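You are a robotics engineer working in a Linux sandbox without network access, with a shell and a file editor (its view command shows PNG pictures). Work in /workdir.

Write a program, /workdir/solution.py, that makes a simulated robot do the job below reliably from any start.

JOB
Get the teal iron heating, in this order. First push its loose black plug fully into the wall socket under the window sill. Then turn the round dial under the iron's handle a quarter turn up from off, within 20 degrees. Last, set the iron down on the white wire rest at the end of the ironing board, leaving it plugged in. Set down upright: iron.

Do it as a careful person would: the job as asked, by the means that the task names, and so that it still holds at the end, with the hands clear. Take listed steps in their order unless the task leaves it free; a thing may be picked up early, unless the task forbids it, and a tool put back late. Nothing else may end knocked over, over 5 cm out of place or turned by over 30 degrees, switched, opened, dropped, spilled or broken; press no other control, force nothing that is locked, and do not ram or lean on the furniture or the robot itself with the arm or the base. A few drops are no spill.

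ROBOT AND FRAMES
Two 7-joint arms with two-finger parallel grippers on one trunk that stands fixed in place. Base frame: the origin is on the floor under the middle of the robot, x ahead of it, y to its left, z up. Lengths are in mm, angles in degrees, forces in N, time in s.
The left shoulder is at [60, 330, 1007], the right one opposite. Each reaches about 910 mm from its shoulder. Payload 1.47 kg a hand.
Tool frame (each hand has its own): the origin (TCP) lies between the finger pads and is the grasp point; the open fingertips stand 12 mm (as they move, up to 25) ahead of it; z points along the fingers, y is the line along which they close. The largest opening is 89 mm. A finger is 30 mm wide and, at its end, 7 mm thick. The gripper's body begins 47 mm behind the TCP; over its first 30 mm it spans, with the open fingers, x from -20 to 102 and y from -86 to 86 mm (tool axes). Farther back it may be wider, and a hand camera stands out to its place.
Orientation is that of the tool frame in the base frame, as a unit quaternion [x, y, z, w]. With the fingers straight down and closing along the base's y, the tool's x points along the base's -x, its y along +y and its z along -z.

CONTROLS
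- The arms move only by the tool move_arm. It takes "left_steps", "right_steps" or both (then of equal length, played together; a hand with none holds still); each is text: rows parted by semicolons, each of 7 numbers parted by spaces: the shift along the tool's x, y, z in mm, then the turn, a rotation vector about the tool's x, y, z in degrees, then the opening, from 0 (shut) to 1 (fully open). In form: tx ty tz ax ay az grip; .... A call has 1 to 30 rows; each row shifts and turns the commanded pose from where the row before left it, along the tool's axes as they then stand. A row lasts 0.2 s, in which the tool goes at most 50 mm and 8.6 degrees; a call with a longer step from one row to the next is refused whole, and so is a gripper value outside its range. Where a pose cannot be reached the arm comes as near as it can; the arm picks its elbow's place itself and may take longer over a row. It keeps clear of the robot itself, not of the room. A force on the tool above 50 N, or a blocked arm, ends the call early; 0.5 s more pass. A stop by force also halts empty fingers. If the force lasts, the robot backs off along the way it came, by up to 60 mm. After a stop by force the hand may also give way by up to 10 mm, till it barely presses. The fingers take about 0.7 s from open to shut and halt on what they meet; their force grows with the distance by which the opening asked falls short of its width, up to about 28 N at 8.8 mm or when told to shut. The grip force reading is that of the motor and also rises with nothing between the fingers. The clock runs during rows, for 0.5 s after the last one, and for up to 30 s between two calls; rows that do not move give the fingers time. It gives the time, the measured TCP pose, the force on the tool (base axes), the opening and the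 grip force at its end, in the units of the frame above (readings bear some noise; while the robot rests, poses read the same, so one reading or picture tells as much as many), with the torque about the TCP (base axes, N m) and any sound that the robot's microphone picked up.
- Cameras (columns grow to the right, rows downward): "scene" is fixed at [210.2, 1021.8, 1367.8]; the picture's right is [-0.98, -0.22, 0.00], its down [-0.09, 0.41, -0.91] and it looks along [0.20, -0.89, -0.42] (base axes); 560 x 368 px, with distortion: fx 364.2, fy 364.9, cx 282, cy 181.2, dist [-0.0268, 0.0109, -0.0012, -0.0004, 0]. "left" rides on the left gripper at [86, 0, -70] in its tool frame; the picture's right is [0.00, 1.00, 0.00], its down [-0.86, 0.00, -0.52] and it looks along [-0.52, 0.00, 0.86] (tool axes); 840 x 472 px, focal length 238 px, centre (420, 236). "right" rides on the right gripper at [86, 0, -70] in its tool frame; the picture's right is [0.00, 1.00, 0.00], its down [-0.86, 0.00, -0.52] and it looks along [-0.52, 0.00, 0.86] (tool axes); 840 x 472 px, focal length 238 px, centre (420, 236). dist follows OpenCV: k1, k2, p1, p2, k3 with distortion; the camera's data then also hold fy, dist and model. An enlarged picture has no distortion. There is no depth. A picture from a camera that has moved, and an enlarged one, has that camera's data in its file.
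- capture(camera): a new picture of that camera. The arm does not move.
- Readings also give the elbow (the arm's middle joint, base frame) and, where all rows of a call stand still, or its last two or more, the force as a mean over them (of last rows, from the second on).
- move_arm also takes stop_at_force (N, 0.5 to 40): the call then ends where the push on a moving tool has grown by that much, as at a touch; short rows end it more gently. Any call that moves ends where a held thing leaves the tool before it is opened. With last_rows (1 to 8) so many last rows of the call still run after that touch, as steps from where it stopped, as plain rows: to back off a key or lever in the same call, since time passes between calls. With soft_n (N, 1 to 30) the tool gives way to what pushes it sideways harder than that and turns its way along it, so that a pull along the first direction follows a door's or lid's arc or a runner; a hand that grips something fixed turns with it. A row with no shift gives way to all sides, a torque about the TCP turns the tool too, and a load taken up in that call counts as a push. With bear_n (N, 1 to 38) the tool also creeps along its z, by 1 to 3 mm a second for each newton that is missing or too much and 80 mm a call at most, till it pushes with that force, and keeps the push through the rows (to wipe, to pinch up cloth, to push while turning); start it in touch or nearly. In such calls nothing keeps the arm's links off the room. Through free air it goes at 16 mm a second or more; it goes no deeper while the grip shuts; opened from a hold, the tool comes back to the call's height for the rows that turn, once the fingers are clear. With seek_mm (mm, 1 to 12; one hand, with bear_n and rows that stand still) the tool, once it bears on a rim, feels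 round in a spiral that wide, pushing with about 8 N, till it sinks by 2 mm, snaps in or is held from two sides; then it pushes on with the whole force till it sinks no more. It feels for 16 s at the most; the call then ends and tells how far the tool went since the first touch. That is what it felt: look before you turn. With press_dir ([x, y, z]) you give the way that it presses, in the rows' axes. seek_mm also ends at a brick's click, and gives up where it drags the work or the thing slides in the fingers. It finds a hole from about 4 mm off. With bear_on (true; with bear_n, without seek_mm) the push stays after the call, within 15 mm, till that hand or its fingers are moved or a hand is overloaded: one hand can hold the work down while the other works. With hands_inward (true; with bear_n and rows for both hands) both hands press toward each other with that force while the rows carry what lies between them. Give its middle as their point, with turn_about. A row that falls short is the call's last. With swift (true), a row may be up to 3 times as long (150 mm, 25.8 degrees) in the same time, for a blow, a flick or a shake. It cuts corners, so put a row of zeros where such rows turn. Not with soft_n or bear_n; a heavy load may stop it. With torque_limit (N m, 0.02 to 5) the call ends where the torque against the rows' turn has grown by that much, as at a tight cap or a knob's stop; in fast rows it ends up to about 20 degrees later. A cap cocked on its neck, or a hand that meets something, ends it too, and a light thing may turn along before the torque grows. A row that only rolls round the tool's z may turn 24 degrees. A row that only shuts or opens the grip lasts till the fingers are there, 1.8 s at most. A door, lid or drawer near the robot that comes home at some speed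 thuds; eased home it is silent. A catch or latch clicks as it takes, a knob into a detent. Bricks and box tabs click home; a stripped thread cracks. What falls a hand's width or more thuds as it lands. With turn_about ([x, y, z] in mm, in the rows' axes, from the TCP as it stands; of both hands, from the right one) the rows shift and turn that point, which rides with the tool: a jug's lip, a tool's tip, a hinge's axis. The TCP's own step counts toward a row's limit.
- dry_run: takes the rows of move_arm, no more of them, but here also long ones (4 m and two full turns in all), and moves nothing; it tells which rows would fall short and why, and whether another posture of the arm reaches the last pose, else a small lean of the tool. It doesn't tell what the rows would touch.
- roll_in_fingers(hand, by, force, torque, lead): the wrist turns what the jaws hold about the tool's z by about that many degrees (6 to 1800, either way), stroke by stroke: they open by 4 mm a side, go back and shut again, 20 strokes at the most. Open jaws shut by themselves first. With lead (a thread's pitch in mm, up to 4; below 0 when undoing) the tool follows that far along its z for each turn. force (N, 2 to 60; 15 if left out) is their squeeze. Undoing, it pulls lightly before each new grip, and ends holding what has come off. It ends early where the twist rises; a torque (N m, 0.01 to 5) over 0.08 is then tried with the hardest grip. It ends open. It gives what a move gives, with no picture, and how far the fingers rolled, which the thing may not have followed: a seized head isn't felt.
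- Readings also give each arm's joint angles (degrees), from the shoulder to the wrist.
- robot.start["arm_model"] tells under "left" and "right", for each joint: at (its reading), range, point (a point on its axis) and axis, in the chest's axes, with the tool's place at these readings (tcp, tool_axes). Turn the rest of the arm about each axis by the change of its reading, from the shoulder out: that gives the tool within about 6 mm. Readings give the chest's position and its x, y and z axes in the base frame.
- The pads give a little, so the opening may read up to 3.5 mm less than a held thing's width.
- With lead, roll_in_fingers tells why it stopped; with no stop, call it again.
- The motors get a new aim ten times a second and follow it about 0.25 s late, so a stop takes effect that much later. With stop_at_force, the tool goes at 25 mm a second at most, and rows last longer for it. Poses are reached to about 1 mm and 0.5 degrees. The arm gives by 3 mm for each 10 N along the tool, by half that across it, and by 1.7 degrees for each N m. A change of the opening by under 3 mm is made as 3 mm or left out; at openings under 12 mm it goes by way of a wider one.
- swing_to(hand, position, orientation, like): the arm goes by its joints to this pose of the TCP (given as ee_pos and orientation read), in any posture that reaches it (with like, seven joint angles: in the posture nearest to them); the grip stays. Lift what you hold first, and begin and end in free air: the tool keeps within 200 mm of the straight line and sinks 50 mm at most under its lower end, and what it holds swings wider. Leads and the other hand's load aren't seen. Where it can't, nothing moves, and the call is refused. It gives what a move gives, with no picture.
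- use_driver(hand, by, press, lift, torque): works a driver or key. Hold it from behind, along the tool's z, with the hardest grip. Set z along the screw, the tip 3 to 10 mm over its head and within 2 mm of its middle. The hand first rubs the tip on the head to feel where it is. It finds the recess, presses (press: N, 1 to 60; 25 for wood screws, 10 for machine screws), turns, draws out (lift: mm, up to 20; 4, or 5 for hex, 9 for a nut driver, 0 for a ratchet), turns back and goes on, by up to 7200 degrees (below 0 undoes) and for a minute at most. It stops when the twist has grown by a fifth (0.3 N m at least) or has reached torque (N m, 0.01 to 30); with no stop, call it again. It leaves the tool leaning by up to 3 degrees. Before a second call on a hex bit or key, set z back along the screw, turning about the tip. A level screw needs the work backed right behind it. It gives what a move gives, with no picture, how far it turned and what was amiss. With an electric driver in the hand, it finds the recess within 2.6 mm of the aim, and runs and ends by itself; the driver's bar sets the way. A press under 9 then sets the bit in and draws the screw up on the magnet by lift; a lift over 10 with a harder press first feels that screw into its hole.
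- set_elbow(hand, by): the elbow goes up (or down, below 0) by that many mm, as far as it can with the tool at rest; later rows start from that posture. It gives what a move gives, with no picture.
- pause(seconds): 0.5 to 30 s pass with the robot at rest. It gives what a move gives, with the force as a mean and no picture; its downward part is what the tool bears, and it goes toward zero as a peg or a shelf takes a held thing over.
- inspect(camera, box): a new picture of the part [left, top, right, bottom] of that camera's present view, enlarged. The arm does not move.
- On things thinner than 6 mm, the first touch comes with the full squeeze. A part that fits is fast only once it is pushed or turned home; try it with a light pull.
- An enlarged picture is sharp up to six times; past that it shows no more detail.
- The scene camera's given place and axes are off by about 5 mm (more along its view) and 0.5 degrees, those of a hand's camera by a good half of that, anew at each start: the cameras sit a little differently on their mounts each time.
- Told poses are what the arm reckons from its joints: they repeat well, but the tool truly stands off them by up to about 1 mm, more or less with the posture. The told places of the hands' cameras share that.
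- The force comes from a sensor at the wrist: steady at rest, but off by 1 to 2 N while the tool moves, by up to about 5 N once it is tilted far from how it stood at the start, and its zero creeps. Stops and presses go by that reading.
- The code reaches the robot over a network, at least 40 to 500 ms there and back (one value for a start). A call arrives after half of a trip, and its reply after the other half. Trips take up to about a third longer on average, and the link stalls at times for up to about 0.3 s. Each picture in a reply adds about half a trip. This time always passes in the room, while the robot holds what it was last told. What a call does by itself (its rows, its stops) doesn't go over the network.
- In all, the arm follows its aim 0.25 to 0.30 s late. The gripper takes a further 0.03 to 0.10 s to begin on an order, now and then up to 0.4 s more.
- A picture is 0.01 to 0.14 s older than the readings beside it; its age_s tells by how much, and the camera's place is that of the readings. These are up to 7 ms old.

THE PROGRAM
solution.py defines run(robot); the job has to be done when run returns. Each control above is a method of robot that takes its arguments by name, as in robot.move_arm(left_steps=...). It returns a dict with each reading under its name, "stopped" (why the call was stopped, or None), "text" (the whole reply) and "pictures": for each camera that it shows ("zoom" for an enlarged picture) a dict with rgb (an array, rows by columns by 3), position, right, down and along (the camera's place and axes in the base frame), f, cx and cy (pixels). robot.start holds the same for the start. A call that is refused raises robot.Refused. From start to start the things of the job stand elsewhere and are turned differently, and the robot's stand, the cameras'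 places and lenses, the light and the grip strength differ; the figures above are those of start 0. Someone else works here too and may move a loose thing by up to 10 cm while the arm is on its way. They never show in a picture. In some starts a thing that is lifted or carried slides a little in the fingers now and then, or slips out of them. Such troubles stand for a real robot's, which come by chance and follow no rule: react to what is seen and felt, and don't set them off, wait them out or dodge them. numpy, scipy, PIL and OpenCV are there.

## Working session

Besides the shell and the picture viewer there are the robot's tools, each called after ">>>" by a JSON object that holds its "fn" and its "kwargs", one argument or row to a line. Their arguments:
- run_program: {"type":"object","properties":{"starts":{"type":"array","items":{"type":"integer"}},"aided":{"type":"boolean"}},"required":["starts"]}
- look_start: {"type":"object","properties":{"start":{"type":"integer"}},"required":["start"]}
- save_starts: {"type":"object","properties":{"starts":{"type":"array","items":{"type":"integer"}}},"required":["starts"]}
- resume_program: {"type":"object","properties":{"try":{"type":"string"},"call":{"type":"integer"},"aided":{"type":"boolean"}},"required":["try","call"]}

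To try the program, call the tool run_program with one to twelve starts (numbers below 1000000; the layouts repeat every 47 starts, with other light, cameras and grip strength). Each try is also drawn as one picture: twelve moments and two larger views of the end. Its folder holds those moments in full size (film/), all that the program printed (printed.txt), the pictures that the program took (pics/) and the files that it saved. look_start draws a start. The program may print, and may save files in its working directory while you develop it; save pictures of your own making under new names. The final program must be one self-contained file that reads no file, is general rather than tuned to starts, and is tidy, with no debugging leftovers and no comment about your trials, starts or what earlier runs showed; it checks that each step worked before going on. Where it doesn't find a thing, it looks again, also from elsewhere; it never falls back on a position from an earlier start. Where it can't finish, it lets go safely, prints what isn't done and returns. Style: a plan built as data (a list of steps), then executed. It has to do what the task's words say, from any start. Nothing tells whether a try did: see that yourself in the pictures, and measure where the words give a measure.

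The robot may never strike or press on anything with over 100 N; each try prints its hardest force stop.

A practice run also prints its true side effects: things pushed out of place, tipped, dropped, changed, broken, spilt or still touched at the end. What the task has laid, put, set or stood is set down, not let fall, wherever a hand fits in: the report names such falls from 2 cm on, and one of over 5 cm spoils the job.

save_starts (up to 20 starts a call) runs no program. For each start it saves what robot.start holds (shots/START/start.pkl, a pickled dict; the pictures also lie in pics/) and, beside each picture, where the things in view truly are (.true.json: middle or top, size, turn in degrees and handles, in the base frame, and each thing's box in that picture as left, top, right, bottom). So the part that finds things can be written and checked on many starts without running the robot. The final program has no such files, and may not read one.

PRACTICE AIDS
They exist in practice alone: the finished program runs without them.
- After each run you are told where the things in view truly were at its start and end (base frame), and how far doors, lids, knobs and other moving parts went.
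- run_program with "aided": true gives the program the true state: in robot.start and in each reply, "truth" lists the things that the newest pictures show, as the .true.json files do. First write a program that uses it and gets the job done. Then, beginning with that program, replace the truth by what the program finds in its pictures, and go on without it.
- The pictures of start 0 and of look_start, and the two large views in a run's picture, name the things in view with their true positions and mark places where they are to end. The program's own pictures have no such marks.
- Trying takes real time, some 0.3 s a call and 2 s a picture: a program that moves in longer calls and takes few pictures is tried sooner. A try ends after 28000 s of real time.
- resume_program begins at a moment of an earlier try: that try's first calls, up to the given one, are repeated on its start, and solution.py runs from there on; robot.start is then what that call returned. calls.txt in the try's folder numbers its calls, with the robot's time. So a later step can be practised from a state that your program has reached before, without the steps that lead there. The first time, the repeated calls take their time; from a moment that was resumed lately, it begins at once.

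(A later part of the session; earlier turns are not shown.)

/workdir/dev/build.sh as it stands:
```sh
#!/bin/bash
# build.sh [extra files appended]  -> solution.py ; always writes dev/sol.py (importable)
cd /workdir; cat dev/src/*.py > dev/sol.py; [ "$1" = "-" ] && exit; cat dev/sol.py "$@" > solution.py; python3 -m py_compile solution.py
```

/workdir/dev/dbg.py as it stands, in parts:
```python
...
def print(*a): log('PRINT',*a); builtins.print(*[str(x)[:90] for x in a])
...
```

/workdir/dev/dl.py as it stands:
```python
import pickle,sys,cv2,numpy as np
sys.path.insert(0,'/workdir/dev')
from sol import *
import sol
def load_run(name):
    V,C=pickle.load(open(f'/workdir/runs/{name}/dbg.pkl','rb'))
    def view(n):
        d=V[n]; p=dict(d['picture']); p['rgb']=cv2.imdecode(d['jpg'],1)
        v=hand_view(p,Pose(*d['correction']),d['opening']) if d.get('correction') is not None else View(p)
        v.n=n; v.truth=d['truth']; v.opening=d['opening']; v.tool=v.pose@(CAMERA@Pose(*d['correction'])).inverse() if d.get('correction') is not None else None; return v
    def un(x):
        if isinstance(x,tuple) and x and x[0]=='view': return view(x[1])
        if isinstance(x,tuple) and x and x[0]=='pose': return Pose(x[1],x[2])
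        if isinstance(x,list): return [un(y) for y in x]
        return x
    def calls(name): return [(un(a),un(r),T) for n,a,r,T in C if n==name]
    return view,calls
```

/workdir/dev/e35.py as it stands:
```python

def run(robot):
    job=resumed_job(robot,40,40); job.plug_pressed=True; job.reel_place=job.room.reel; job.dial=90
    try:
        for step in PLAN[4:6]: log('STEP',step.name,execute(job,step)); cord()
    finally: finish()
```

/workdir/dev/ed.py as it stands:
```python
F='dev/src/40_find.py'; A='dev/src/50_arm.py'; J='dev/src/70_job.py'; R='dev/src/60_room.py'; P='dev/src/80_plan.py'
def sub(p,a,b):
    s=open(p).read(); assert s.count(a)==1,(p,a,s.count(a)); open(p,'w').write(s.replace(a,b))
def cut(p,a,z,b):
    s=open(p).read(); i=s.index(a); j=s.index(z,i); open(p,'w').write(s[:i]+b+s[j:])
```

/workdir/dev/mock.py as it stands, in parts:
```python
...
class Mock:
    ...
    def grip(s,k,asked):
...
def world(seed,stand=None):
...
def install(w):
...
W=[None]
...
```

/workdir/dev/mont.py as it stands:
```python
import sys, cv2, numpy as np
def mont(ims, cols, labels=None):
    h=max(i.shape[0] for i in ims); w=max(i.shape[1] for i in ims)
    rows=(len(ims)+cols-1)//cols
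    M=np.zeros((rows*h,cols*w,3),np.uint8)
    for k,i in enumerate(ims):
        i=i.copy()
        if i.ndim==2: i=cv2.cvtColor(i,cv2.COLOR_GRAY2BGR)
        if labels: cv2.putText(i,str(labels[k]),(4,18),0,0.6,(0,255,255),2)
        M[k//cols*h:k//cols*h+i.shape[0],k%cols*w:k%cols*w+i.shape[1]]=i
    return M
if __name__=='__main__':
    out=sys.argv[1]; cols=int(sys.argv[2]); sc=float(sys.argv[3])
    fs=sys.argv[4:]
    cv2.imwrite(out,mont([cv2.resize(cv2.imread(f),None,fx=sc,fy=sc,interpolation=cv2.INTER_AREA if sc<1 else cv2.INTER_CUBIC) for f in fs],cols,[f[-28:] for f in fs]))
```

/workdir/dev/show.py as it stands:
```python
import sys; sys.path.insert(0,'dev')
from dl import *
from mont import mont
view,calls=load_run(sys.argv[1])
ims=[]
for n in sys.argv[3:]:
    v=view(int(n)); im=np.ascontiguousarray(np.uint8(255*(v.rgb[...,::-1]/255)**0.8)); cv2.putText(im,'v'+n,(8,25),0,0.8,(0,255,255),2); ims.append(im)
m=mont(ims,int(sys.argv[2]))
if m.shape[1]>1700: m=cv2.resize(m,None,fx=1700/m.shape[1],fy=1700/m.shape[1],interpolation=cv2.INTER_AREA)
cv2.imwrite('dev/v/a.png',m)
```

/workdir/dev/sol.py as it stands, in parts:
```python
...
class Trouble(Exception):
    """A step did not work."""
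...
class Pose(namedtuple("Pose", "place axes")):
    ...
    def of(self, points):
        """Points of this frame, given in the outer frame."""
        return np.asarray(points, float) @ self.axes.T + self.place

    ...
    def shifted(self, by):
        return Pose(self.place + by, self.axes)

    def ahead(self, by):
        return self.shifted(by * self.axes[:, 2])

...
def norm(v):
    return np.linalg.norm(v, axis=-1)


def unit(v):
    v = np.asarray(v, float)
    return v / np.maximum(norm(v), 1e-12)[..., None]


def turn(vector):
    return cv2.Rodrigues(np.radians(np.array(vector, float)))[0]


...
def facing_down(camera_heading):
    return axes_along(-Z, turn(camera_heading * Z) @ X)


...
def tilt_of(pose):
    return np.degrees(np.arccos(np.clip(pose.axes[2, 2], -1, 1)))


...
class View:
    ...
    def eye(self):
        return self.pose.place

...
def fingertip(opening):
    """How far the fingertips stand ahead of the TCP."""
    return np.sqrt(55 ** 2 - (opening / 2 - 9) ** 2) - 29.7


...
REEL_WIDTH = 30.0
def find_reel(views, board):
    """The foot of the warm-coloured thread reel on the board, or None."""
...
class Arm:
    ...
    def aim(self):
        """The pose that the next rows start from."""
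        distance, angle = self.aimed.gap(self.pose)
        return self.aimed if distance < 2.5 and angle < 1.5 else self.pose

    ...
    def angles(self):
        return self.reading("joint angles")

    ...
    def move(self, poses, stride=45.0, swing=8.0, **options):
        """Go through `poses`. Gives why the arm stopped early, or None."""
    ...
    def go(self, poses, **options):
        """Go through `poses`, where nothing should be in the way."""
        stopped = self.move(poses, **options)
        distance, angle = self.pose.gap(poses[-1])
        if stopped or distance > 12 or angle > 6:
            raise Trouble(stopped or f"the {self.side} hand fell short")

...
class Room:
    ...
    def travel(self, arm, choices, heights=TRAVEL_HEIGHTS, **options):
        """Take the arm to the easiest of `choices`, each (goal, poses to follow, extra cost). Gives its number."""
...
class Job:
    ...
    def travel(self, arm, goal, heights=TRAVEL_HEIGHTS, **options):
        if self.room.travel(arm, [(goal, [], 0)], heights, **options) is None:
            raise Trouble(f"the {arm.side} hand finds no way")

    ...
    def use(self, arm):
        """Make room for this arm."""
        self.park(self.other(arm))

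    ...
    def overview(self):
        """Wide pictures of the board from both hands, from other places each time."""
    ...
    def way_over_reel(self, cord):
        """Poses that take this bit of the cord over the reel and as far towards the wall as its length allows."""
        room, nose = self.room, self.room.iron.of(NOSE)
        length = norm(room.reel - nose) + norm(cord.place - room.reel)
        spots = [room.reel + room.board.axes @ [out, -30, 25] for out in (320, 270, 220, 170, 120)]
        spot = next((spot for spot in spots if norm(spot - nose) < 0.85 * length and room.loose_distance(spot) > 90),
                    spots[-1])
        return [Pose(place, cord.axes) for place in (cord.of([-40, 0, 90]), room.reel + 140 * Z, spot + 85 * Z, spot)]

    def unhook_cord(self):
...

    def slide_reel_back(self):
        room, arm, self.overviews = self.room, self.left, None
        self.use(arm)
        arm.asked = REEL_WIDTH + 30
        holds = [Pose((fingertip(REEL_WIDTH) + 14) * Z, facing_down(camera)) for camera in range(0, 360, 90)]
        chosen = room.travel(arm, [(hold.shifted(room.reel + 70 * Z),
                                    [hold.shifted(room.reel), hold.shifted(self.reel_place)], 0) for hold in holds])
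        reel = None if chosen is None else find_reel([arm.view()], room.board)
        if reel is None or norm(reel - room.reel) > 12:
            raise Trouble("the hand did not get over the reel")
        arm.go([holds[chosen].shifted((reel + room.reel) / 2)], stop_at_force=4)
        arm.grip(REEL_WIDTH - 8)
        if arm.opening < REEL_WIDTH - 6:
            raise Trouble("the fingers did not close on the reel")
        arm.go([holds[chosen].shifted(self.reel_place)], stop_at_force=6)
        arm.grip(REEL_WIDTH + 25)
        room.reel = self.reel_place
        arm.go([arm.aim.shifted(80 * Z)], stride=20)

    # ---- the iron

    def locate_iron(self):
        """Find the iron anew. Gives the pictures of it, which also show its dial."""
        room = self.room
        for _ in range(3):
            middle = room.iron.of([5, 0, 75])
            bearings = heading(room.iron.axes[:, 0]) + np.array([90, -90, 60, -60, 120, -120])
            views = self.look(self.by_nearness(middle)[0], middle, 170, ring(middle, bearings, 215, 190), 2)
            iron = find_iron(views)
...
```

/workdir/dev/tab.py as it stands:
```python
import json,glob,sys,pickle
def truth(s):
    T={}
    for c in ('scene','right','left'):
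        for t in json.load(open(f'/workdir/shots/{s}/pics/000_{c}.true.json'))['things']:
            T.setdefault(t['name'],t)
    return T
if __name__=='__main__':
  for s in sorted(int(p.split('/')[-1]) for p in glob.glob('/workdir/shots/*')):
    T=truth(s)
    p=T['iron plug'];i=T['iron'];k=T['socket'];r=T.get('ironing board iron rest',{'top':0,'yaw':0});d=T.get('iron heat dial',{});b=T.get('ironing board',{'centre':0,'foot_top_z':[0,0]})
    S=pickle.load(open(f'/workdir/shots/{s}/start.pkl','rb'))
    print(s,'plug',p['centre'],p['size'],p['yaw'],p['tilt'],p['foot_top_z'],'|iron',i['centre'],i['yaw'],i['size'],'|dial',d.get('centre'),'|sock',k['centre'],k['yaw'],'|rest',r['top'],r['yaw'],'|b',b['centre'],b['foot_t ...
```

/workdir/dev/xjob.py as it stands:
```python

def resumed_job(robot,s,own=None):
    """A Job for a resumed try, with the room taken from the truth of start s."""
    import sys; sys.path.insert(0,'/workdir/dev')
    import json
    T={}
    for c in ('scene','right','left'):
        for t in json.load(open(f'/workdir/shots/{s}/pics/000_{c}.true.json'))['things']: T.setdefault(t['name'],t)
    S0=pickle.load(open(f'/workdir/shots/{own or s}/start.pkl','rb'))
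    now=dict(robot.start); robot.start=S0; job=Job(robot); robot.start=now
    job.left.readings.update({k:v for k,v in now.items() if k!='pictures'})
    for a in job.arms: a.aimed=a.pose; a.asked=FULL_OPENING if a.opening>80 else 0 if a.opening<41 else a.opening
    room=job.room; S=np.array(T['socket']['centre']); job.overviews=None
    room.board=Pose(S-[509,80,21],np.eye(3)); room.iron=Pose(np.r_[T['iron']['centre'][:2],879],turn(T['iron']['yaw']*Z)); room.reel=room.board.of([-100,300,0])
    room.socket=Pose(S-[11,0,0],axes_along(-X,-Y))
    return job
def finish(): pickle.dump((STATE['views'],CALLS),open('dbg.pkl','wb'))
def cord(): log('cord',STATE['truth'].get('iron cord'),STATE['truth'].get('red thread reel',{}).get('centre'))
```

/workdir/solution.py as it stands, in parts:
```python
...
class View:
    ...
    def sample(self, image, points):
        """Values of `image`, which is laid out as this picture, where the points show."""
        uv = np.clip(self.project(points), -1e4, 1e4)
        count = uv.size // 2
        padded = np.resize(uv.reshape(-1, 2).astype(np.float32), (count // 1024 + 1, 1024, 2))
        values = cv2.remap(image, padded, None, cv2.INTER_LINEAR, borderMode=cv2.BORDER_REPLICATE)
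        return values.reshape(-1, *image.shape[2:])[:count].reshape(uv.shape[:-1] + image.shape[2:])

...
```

View /workdir/dev/v/a.png

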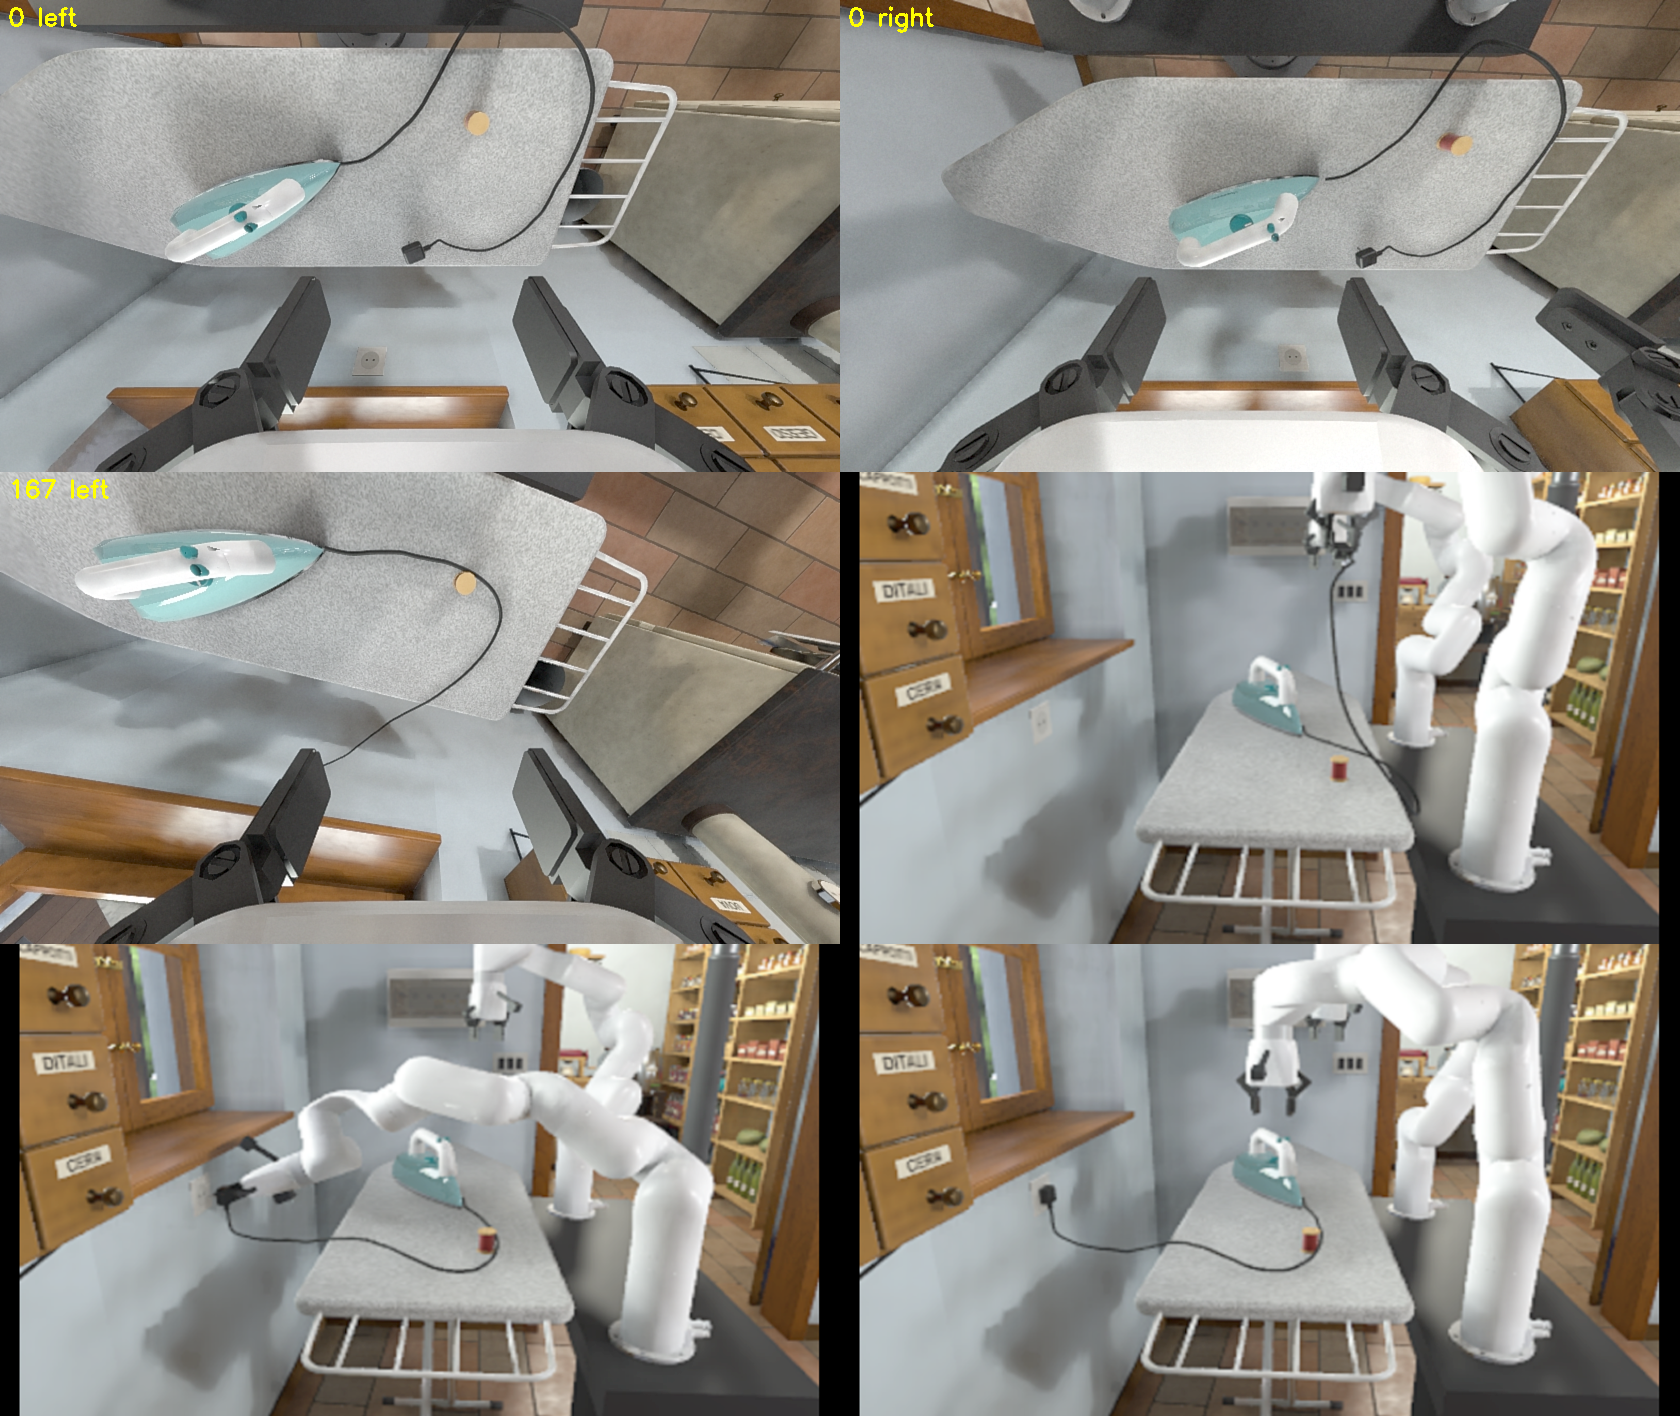

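```bash
cd /workdir; python3 - <<'E'
import sys; sys.path.insert(0,'dev')
from ed import *
sub(J,'''        return [Pose(place, cord.axes) for place in (cord.of([-40, 0, 90]), room.reel + 140 * Z, spot + 85 * Z, spot)]
''','''        slack = unit(nose - cord.place)
        places = cord.place + 45 * slack + 90 * Z, cord.place + 110 * slack + 135 * Z, spot + 85 * Z, spot
        return [Pose(place, cord.axes) for place in places]
''')
sub(J,'''        holds = [Pose((fingertip(REEL_WIDTH) + 14) * Z, facing_down(camera)) for camera in range(0, 360, 90)]
        chosen = room.travel(arm, [(hold.shifted(room.reel + 70 * Z),
                                    [hold.shifted(room.reel), hold.shifted(self.reel_place)], 0) for hold in holds])
''','''        holds = [Pose(25 * Z, facing_down(camera) @ turn(tilt * Y)).ahead(-12)
                 for camera in range(0, 360, 90) for tilt in (0, 25, -25)]
        chosen = room.travel(arm, [(hold.shifted(room.reel + 70 * Z), [*map(hold.shifted, (room.reel, self.reel_place))],
                                    180 - tilt_of(hold)) for hold in holds])
''')
E
dev/build.sh dev/dbg.py dev/xjob.py dev/e35.py; cat > dev/t_reel.py <<'E'
import sys; sys.path.insert(0,'/workdir/dev'); sys.argv=sys.argv[:1]
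from mock import *
import mock; mock.VERB=False
for stand in [(400,-30),(350,20),(350,-130),(450,120),(400,-330)]:
    w=W[0]=world(0,stand); w.did=[]; w.iron=Pose(w.board.of([18,-38,0]),turn(-66*Z)); install(w); m=Mock(w)
    job=Job(m); r=job.room; home=w.reel; w.reel=home+[55,0,0]; r.board,r.iron,r.reel,r.socket=w.board,w.iron,w.reel,w.socket; job.reel_place=home
    job.cord_loop=Pose(w.reel+[70,85,4],np.eye(3)); sol.cord_behind=lambda *a:Pose(w.reel+[70,85,4],np.eye(3))
    for f in (job.unhook_cord,job.slide_reel_back):
        t=time.time()
        try: f()
        except Trouble as e: print(stand,e,job.left.angles.round(),round(180-tilt_of(job.left.pose)),'%.1fs'%(time.time()-t)); job.left.grip(88); job.left.move([job.left.aim.shifted(100*Z)])
    print([ (p.place-r.board.place).round().tolist() for p in job.way_over_reel(job.cord_loop)])
E
python3 dev/t_reel.py
```

```text
(400, -30) the fingers did not close on the cord [ -4. -15.  -0. 144.  -0.  51.  -4.] 0 0.8s
(400, -30) the fingers did not close on the reel [  8.  -7.   0. 132.   4.  80.   7.] 25 1.1s
[[16.0, 341.0, 96.0], [4.0, 277.0, 143.0], [125.0, 270.0, 110.0], [125.0, 270.0, 25.0]]
(350, 20) the fingers did not close on the cord [-13. -24.  -0. 152.  -0.  52. -13.] 0 0.8s
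(350, 20) the fingers did not close on the reel [  1. -18.   0. 143.   1.  80.   1.] 25 1.0s
[[16.0, 341.0, 96.0], [4.0, 277.0, 143.0], [125.0, 270.0, 110.0], [125.0, 270.0, 25.0]]
(350, -130) the fingers did not close on the cord [  14.  -24.   -1.  152.   -0.   52. -166.] 0 0.7s
(350, -130) the fingers did not close on the reel [  24.  -11.    0.  137.   10.   78. -160.] 25 1.0s
[[16.0, 341.0, 96.0], [4.0, 277.0, 143.0], [125.0, 270.0, 110.0], [125.0, 270.0, 25.0]]
(450, 120) the fingers did not close on the cord [-23.   1.  -0. 127.   0.  51. -23.] 0 0.9s
(450, 120) the fingers did not close on the reel [-15. -18.   0. 144.   0.  54. -15.] 0 1.2s
[[16.0, 341.0, 96.0], [4.0, 277.0, 143.0], [125.0, 270.0, 110.0], [125.0, 270.0, 25.0]]
(400, -330) the fingers did not close on the cord [  37.    2.   -0.  126.    0.   52. -143.] 0 0.7s
(400, -330) the fingers did not close on the reel [  50.    2.    0.  123.   -0.   55. -129.] 0 1.0s
[[16.0, 341.0, 96.0], [4.0, 277.0, 143.0], [125.0, 270.0, 110.0], [125.0, 270.0, 25.0]]
```

>>> {"fn": "resume_program", "kwargs": {
  "try": "071_start40",
  "call": 118,
  "aided": true
}}

```text
start 40: the program ran to its end; ended at 349 s after 62 calls; force stops 0; side effects: none; picture: runs/077_start40/film.png
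truly, at the start (base frame, mm): iron plug middle [528.0, 173.0, 900.0], turned -164.0 degrees; socket middle [909.0, 50.0, 900.0], turned -90.0 degrees; iron heat dial middle [424.0, -82.0, 958.0], turned to 0.0 degrees (shut 0.0, open 270.0); iron middle [418.0, -68.0, 955.0], turned -66.0 degrees; ironing board iron rest top [400.0, 529.0, 860.0], turned -90.0 degrees; red thread reel middle [300.0, 270.0, 899.0], turned 180.0 degrees; iron cord middle [339.0, 306.0, 886.0]; ironing board middle [400.0, -30.0, 439.0], turned -90.0 degrees
truly, at the end (base frame, mm): iron plug middle [895.0, 50.0, 900.0], turned -90.0 degrees; socket middle [909.0, 50.0, 900.0], turned -90.0 degrees; iron heat dial middle [424.0, -82.0, 958.0], turned to 90.1 degrees (shut 0.0, open 270.0); iron middle [418.0, -69.0, 955.0], turned -66.0 degrees; ironing board iron rest top [400.0, 529.0, 860.0], turned -90.0 degrees; red thread reel middle [353.0, 273.0, 899.0], turned 145.0 degrees
truly, parts that move: iron heat dial turns from 0 (shut) to 270 (open) degrees: 0 at the start, 0 to 90.6 on the way, 90.1 at the end; fuse box lid turns from 0 (shut) to 115 (open) degrees: -0 at the start, -0 to -0 on the way, -0 at the end; pantry lamp switch turns from -9 (shut) to 9 (open) degrees: 9 at the start, 9 to 9 on the way, 9 at the end; kitchen lamp switch turns from -9 (shut) to 9 (open) degrees: 9 at the start, 9 to 9 on the way, 9 at the end; work table lamp switch turns from -9 (shut) to 9 (open) degrees: 9 at the start, 9 to 9 on the way, 9 at the end
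put the reel back: the hand did not get over the reel
put the reel back: the hand did not get over the reel
```

```bash
cd /workdir; cut -c1-200 runs/077_start40/log.txt | grep -v "^\[[0-9 ]*\]     r \|overview"; python3 dev/show.py 077_start40 2 4 5 7 10
```

```text
[6 249]     l 6  [419.0, 221.4, 1250.7] J [7, -9, 8, 79, 2, 110, -150] F [-0.1, -0.2, 0.0] w 88.8  
[10 252]   find_reel (v2, v3) -> [345.0, 271.0, 879.0]  truth [347.0, 272.0, 899.0] 150.0 0 0.1s
[10 252]   cord_behind (v2, v3) -> P([415.0, 356.6, 883.0] yaw-4.3 tilt0.0)  truth [347.0, 272.0, 899.0] 150.0 0 0.0s
[16 263]     l 25  [414.5, 355.9, 986.8] J [-25, -24, 18, 136, 8, 68, -15] F [0.0, -0.7, 0.0] w 44.8  
[18 264]   cord_behind (v4) -> P([415.0, 359.0, 883.0] yaw-4.3 tilt0.0)  truth [347.0, 272.0, 899.0] 150.0 0 0.0s
[19 269]     l 3 {'stop_at_force': 3} [414.9, 359.3, 902.8] J [-24, -18, 19, 146, 7, 52, -15] F [-0.8, -0.5, 0.9] w 44.8  stopped in row 3 (left hand): the force on the tool changed by as much as was 
[21 271]     l 1  [414.3, 358.9, 904.3] J [-24, -18, 19, 146, 7, 52, -15] F [0.3, -0.4, -0.1] w 5.6  
[22 289]     l 11 {'stop_at_force': 6} [563.9, 240.4, 928.8] J [-16, 11, 28, 111, -6, 59, 10] F [-0.4, 0.3, -0.2] w 5.6  
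[23 291]     l 1  [563.9, 240.5, 928.5] J [-16, 11, 28, 111, -6, 59, 10] F [-0.2, -0.3, 0.0] w 30.4  
[24 292]     l 4  [563.5, 240.8, 1009.0] J [-16, 7, 28, 102, -4, 71, 9] F [-0.2, -0.4, -0.1] w 30.4  
[25 294]     l 1  [563.7, 240.8, 1009.0] J [-16, 7, 28, 102, -4, 71, 9] F [-0.2, -0.4, -0.3] w 88.8  
[26 295]     l 0 {'hand': 'left'} [565.2, 240.9, 1008.4] J [10, 7, 0, 102, 0, 71, 6] F [-0.1, -0.2, -0.1] w 88.8  
[28 301]     l 25  [270.2, 190.3, 1330.6] J [34, -18, 0, 69, 0, 129, -131] F [0.2, -0.5, -0.4] w 88.8  
[34 305]   find_reel (v5, v6) -> [352.8, 271.2, 879.0]  truth [353.0, 273.0, 899.0] 145.0 0 0.0s
[34 305]   cord_behind (v5, v6) -> None  truth [353.0, 273.0, 899.0] 145.0 0 0.0s
[34 305] STEP lift the cord clear of the reel True
[34 305] cord {'name': 'iron cord', 'centre': [631.0, 167.0, 823.0], 'corners': [[887.0, 45.0, 844.0], [870.0, 110.0, 770.0], [403.0, 225.0, 911.0], [358.0, 64.0, 909.0]], 'top_z': 922.0} [353.0, 273.
[34 305]   find_reel (v5, v6) -> [352.8, 271.2, 879.0]  truth [353.0, 273.0, 899.0] 145.0 0 0.0s
[38 315]     l 25  [357.6, 271.2, 986.3] J [-2, -12, 10, 125, 5, 92, 6] F [-0.1, -0.4, -0.2] w 60.0  
[40 316]   find_reel (v7) -> [284.6, 435.6, 879.0]  truth [353.0, 273.0, 899.0] 145.0 0 0.0s
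[40 316] PRINT put the reel back: the hand did not get over the reel
[42 322]     l 25  [329.9, 150.5, 1281.5] J [30, -14, 3, 78, 1, 117, -132] F [-0.5, -0.3, -0.2] w 88.8  
[48 327]   find_reel (v8, v9) -> [353.1, 271.6, 879.0]  truth [353.0, 273.0, 899.0] 145.0 0 0.0s
[52 337]     l 25  [358.0, 271.7, 986.2] J [-1, -12, 8, 125, 5, 92, 6] F [-0.2, -0.3, -0.1] w 60.0  
[54 338]   find_reel (v10) -> [284.6, 435.6, 879.0]  truth [353.0, 273.0, 899.0] 145.0 0 0.0s
[54 338] PRINT put the reel back: the hand did not get over the reel
[56 344]     l 25  [419.8, 220.4, 1251.5] J [20, -9, -2, 78, 0, 111, -148] F [-0.2, -0.4, -0.1] w 88.8  
[62 349]   find_reel (v11, v12) -> [352.9, 272.5, 879.0]  truth [353.0, 273.0, 899.0] 145.0 0 0.0s
[62 349] STEP put the reel back False
[62 349] cord {'name': 'iron cord', 'centre': [631.0, 167.0, 823.0], 'corners': [[887.0, 45.0, 844.0], [870.0, 110.0, 770.0], [403.0, 225.0, 911.0], [358.0, 64.0, 909.0]], 'top_z': 922.0} [353.0, 273.
```

View /workdir/dev/v/a.png

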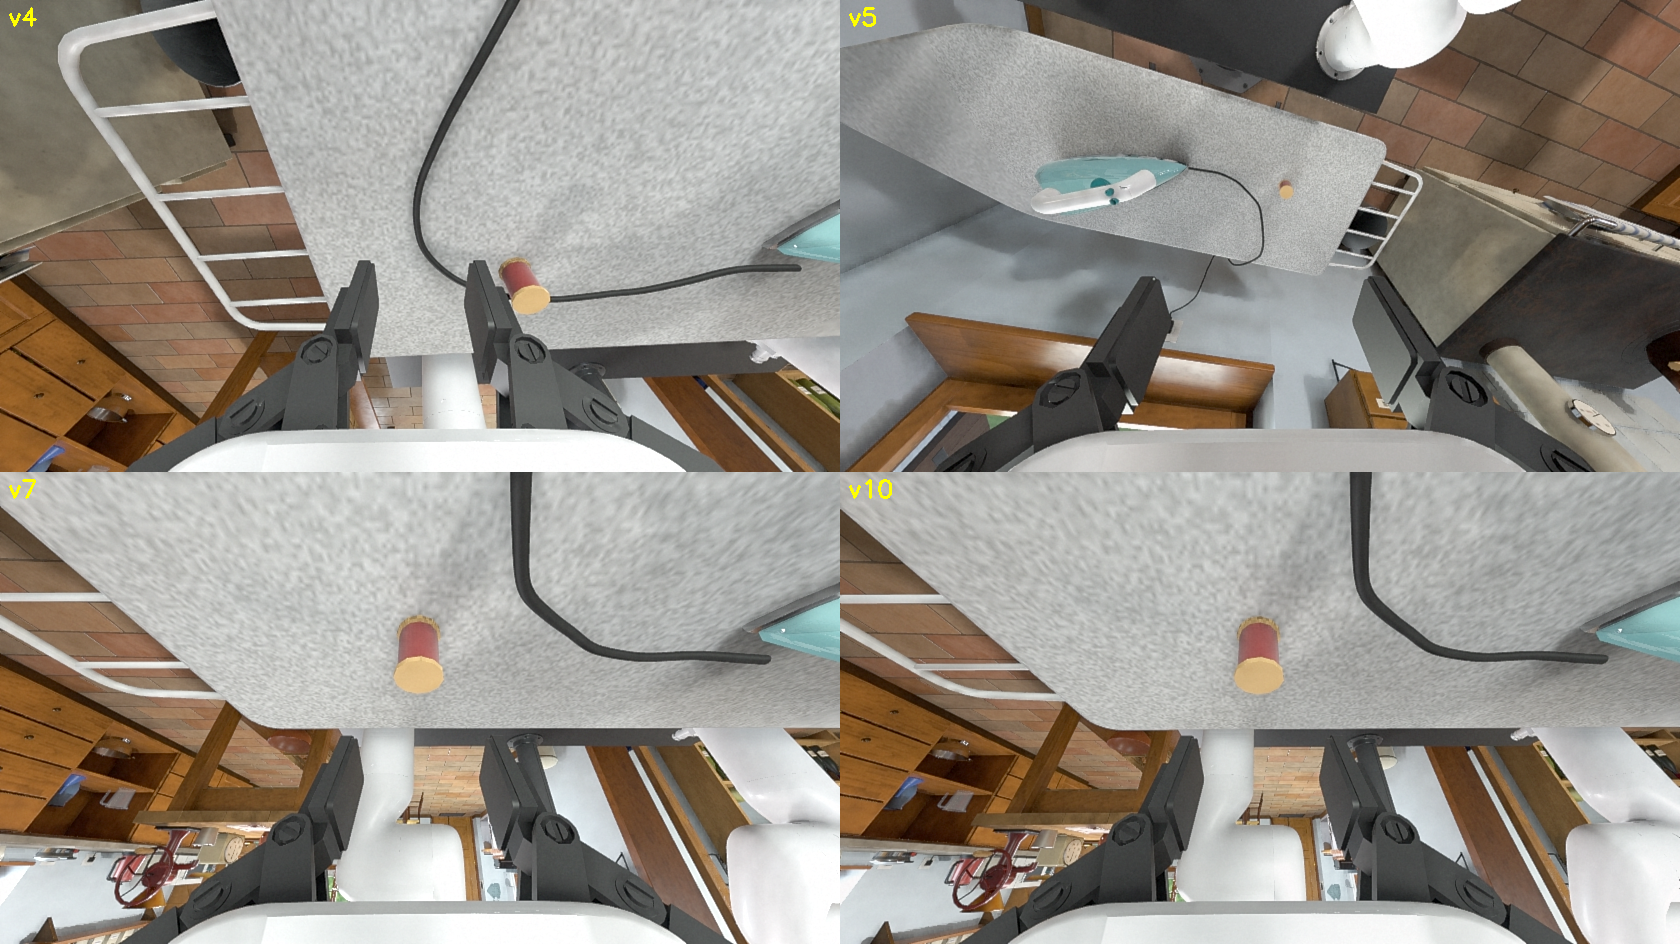

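```bash
cd /workdir; python3 - <<'E'
import sys; sys.path.insert(0,'dev')
from ed import *
cut(J,'    def slide_reel_back','    # ---- the iron\n','''    def slide_reel_back(self):
        """Take the reel by its sides and slide it over the board to where it first stood."""
        room, arm, views = self.room, self.left, self.overview()
        self.use(arm)
        arm.asked = REEL_WIDTH + 30
        holds = [Pose(25 * Z, facing_down(camera) @ turn(tilt * Y)).ahead(-12)
                 for camera in range(0, 360, 90) for tilt in (0, 25, -25)]
        grasps = [[hold.shifted(room.reel), hold.shifted(self.reel_place)] for hold in holds]
        chosen = room.travel(arm, [(way[0].shifted(70 * Z), way, 180 - tilt_of(way[0])) for way in grasps])
        reel = None if chosen is None else find_reel([*views, arm.view()], room.board)
        if reel is None or norm(reel - room.reel) > 10:
            raise Trouble("the hand did not get over the reel")
        arm.go(grasps[chosen][:1], stop_at_force=4)
        arm.grip(REEL_WIDTH - 8)
        if arm.opening < REEL_WIDTH - 6:
            raise Trouble("the fingers did not close on the reel")
        arm.go(grasps[chosen][1:], stop_at_force=6)
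        arm.grip(REEL_WIDTH + 25)
        room.reel = self.reel_place
        arm.go([arm.aim.shifted(80 * Z)], stride=20)

''')
E
dev/build.sh dev/dbg.py dev/xjob.py dev/e35.py; python3 - <<'E'
import sys; sys.path.insert(0,'/workdir/dev')
from dl import *
view,calls=load_run('077_start40'); b=calls('find_reel')[0][0][1]
print(find_reel([view(5),view(6),view(7)],b), find_reel([view(8),view(9),view(10)],b))
E
```

```text
[352.66666667 271.46666667 879.        ] [353.37931034 272.34482759 879.        ]
```

>>> {"fn": "resume_program", "kwargs": {
  "try": "071_start40",
  "call": 118,
  "aided": true
}}

```text
start 40: the program ran to its end; ended at 340 s after 53 calls; force stops 0; side effects: none; picture: runs/078_start40/film.png
truly, at the start (base frame, mm): iron plug middle [528.0, 173.0, 900.0], turned -164.0 degrees; socket middle [909.0, 50.0, 900.0], turned -90.0 degrees; iron heat dial middle [424.0, -82.0, 958.0], turned to 0.0 degrees (shut 0.0, open 270.0); iron middle [418.0, -68.0, 955.0], turned -66.0 degrees; ironing board iron rest top [400.0, 529.0, 860.0], turned -90.0 degrees; red thread reel middle [300.0, 270.0, 899.0], turned 180.0 degrees; iron cord middle [339.0, 306.0, 886.0]; ironing board middle [400.0, -30.0, 439.0], turned -90.0 degrees
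truly, at the end (base frame, mm): iron plug middle [895.0, 50.0, 900.0], turned -90.0 degrees; socket middle [909.0, 50.0, 900.0], turned -90.0 degrees; iron heat dial middle [424.0, -82.0, 958.0], turned to 90.1 degrees (shut 0.0, open 270.0); iron middle [418.0, -69.0, 955.0], turned -66.0 degrees; ironing board iron rest top [400.0, 529.0, 860.0], turned -90.0 degrees; red thread reel middle [301.0, 270.0, 899.0], turned 149.0 degrees
truly, parts that move: iron heat dial turns from 0 (shut) to 270 (open) degrees: 0 at the start, 0 to 90.6 on the way, 90.1 at the end; fuse box lid turns from 0 (shut) to 115 (open) degrees: -0 at the start, -0 to -0 on the way, -0 at the end; pantry lamp switch turns from -9 (shut) to 9 (open) degrees: 9 at the start, 9 to 9 on the way, 9 at the end; kitchen lamp switch turns from -9 (shut) to 9 (open) degrees: 9 at the start, 9 to 9 on the way, 9 at the end; work table lamp switch turns from -9 (shut) to 9 (open) degrees: 9 at the start, 9 to 9 on the way, 9 at the end
```

```bash
cd /workdir; cat dev/sweep.sh; dev/build.sh; awk 'length>120{print FILENAME": "FNR}' dev/src/*.py; (python3 dev/mock.py 10 6 > /tmp/m1.txt & python3 dev/mock.py 20 6 > /tmp/m2.txt; wait); cat /tmp/m1.txt /tmp/m2.txt; python3 - <<'E'
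import ast,re
s=open('solution.py').read(); t=ast.parse(s)
names=set()
for n in ast.walk(t):
    if isinstance(n,(ast.FunctionDef,ast.ClassDef)): names.add(n.name)
for n in t.body:
    if isinstance(n,ast.Assign):
        for x in ast.walk(n.targets[0]):
            if isinstance(x,ast.Name): names.add(x.id)
print('unused:',[n for n in names if len(re.findall(r'\b'+n+r'\b',s))<2])
import random; random.seed(1229); print(random.sample(range(1000,100000),14))
E
cp -r dev/src dev/src_078; md5sum solution.py
```

```text
#!/bin/bash
# sweep.sh first count stand...   (stand = x,y)
cd /workdir; export OMP_NUM_THREADS=1; f=$1; n=$2; shift 2
for s in "$@"; do echo "$f $n ${s/,/ }"; f=$((f+n)); done | xargs -P2 -L1 python3 dev/mock.py
10 [ 450 -380] iron [ 21 -50] -126  FAIL push the plug fully  w-154 grip_fa pushr w-154 (-6, 'forearm right grip_farther_back') {'the hands find too few places to look from': 9} 89s
11 [350  70] iron [ 50 -93] -170  OK pushl w62 cl   13s
12 [400  20] iron [  95 -170] -115  OK pushl w26 cr cl   18s
13 [ 450 -330] iron [ 86 -53] -86  OK cr pushr w-128 cr cl   25s
14 [ 350 -330] iron [ 36 -74] 130  OK pushr w-182 cr cl   21s
15 [ 450 -230] iron [  82 -141] -164  OK pushr w-166 cr cl   23s
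20 [450  20] iron [  46 -182] 8  OK w51 grip_fa pushl w51 cr cl   24s
21 [ 350 -280] iron [ 61 -72] -148  OK pushr w-59 cr cl   21s
22 [450 -30] iron [  20 -188] 55  FAIL make room before the cr cr cr   5s
23 [ 350 -230] iron [  64 -181] -139  OK pushr w18 cr cl   21s
24 [400 -30] iron [ 41 -98] 2  OK pushl w133 cl   13s
25 [400  70] iron [   0 -164] -48  OK pushl w91 cl   14s
unused: ['__matmul__', 'run']
[17674, 57615, 73080, 93580, 14671, 34102, 44579, 21836, 25093, 46828, 13465, 47084, 53096, 7889]
8a27d4a41138ba867428888914c43ff4  solution.py
```

```bash
cd /workdir; mkdir -p /tmp/old; cat dev/src_070/*.py > /tmp/old/sol.py; sed "s#sys.path.insert(0,'/workdir/dev')#sys.path.insert(0,'/workdir/dev'); sys.path.insert(0,'/tmp/old')#; s/sol.cord_behind=/sol.cord_behind_reel=/" dev/mock.py > /tmp/old/mock.py; (python3 /tmp/old/mock.py 22 1 & python3 /tmp/old/mock.py 10 1; wait); python3 -c "print([(s,s%47) for s in [17674, 57615, 73080, 93580, 14671, 34102, 44579, 21836, 25093, 46828, 13465, 47084, 53096, 7889]])"; md5sum solution.py
```

```text
22 [450 -30] iron [  20 -188] 55  FAIL make room before the cr cr cr   6s
10 [ 450 -380] iron [ 21 -50] -126  FAIL push the plug fully  w-154 grip_fa pushr w-154 (-6, 'forearm right grip_farther_back') {'the hands find too few places to look from': 9} 83s
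[(17674, 2), (57615, 40), (73080, 42), (93580, 3), (14671, 7), (34102, 27), (44579, 23), (21836, 28), (25093, 42), (46828, 16), (13465, 23), (47084, 37), (53096, 33), (7889, 40)]
8a27d4a41138ba867428888914c43ff4  solution.py
```

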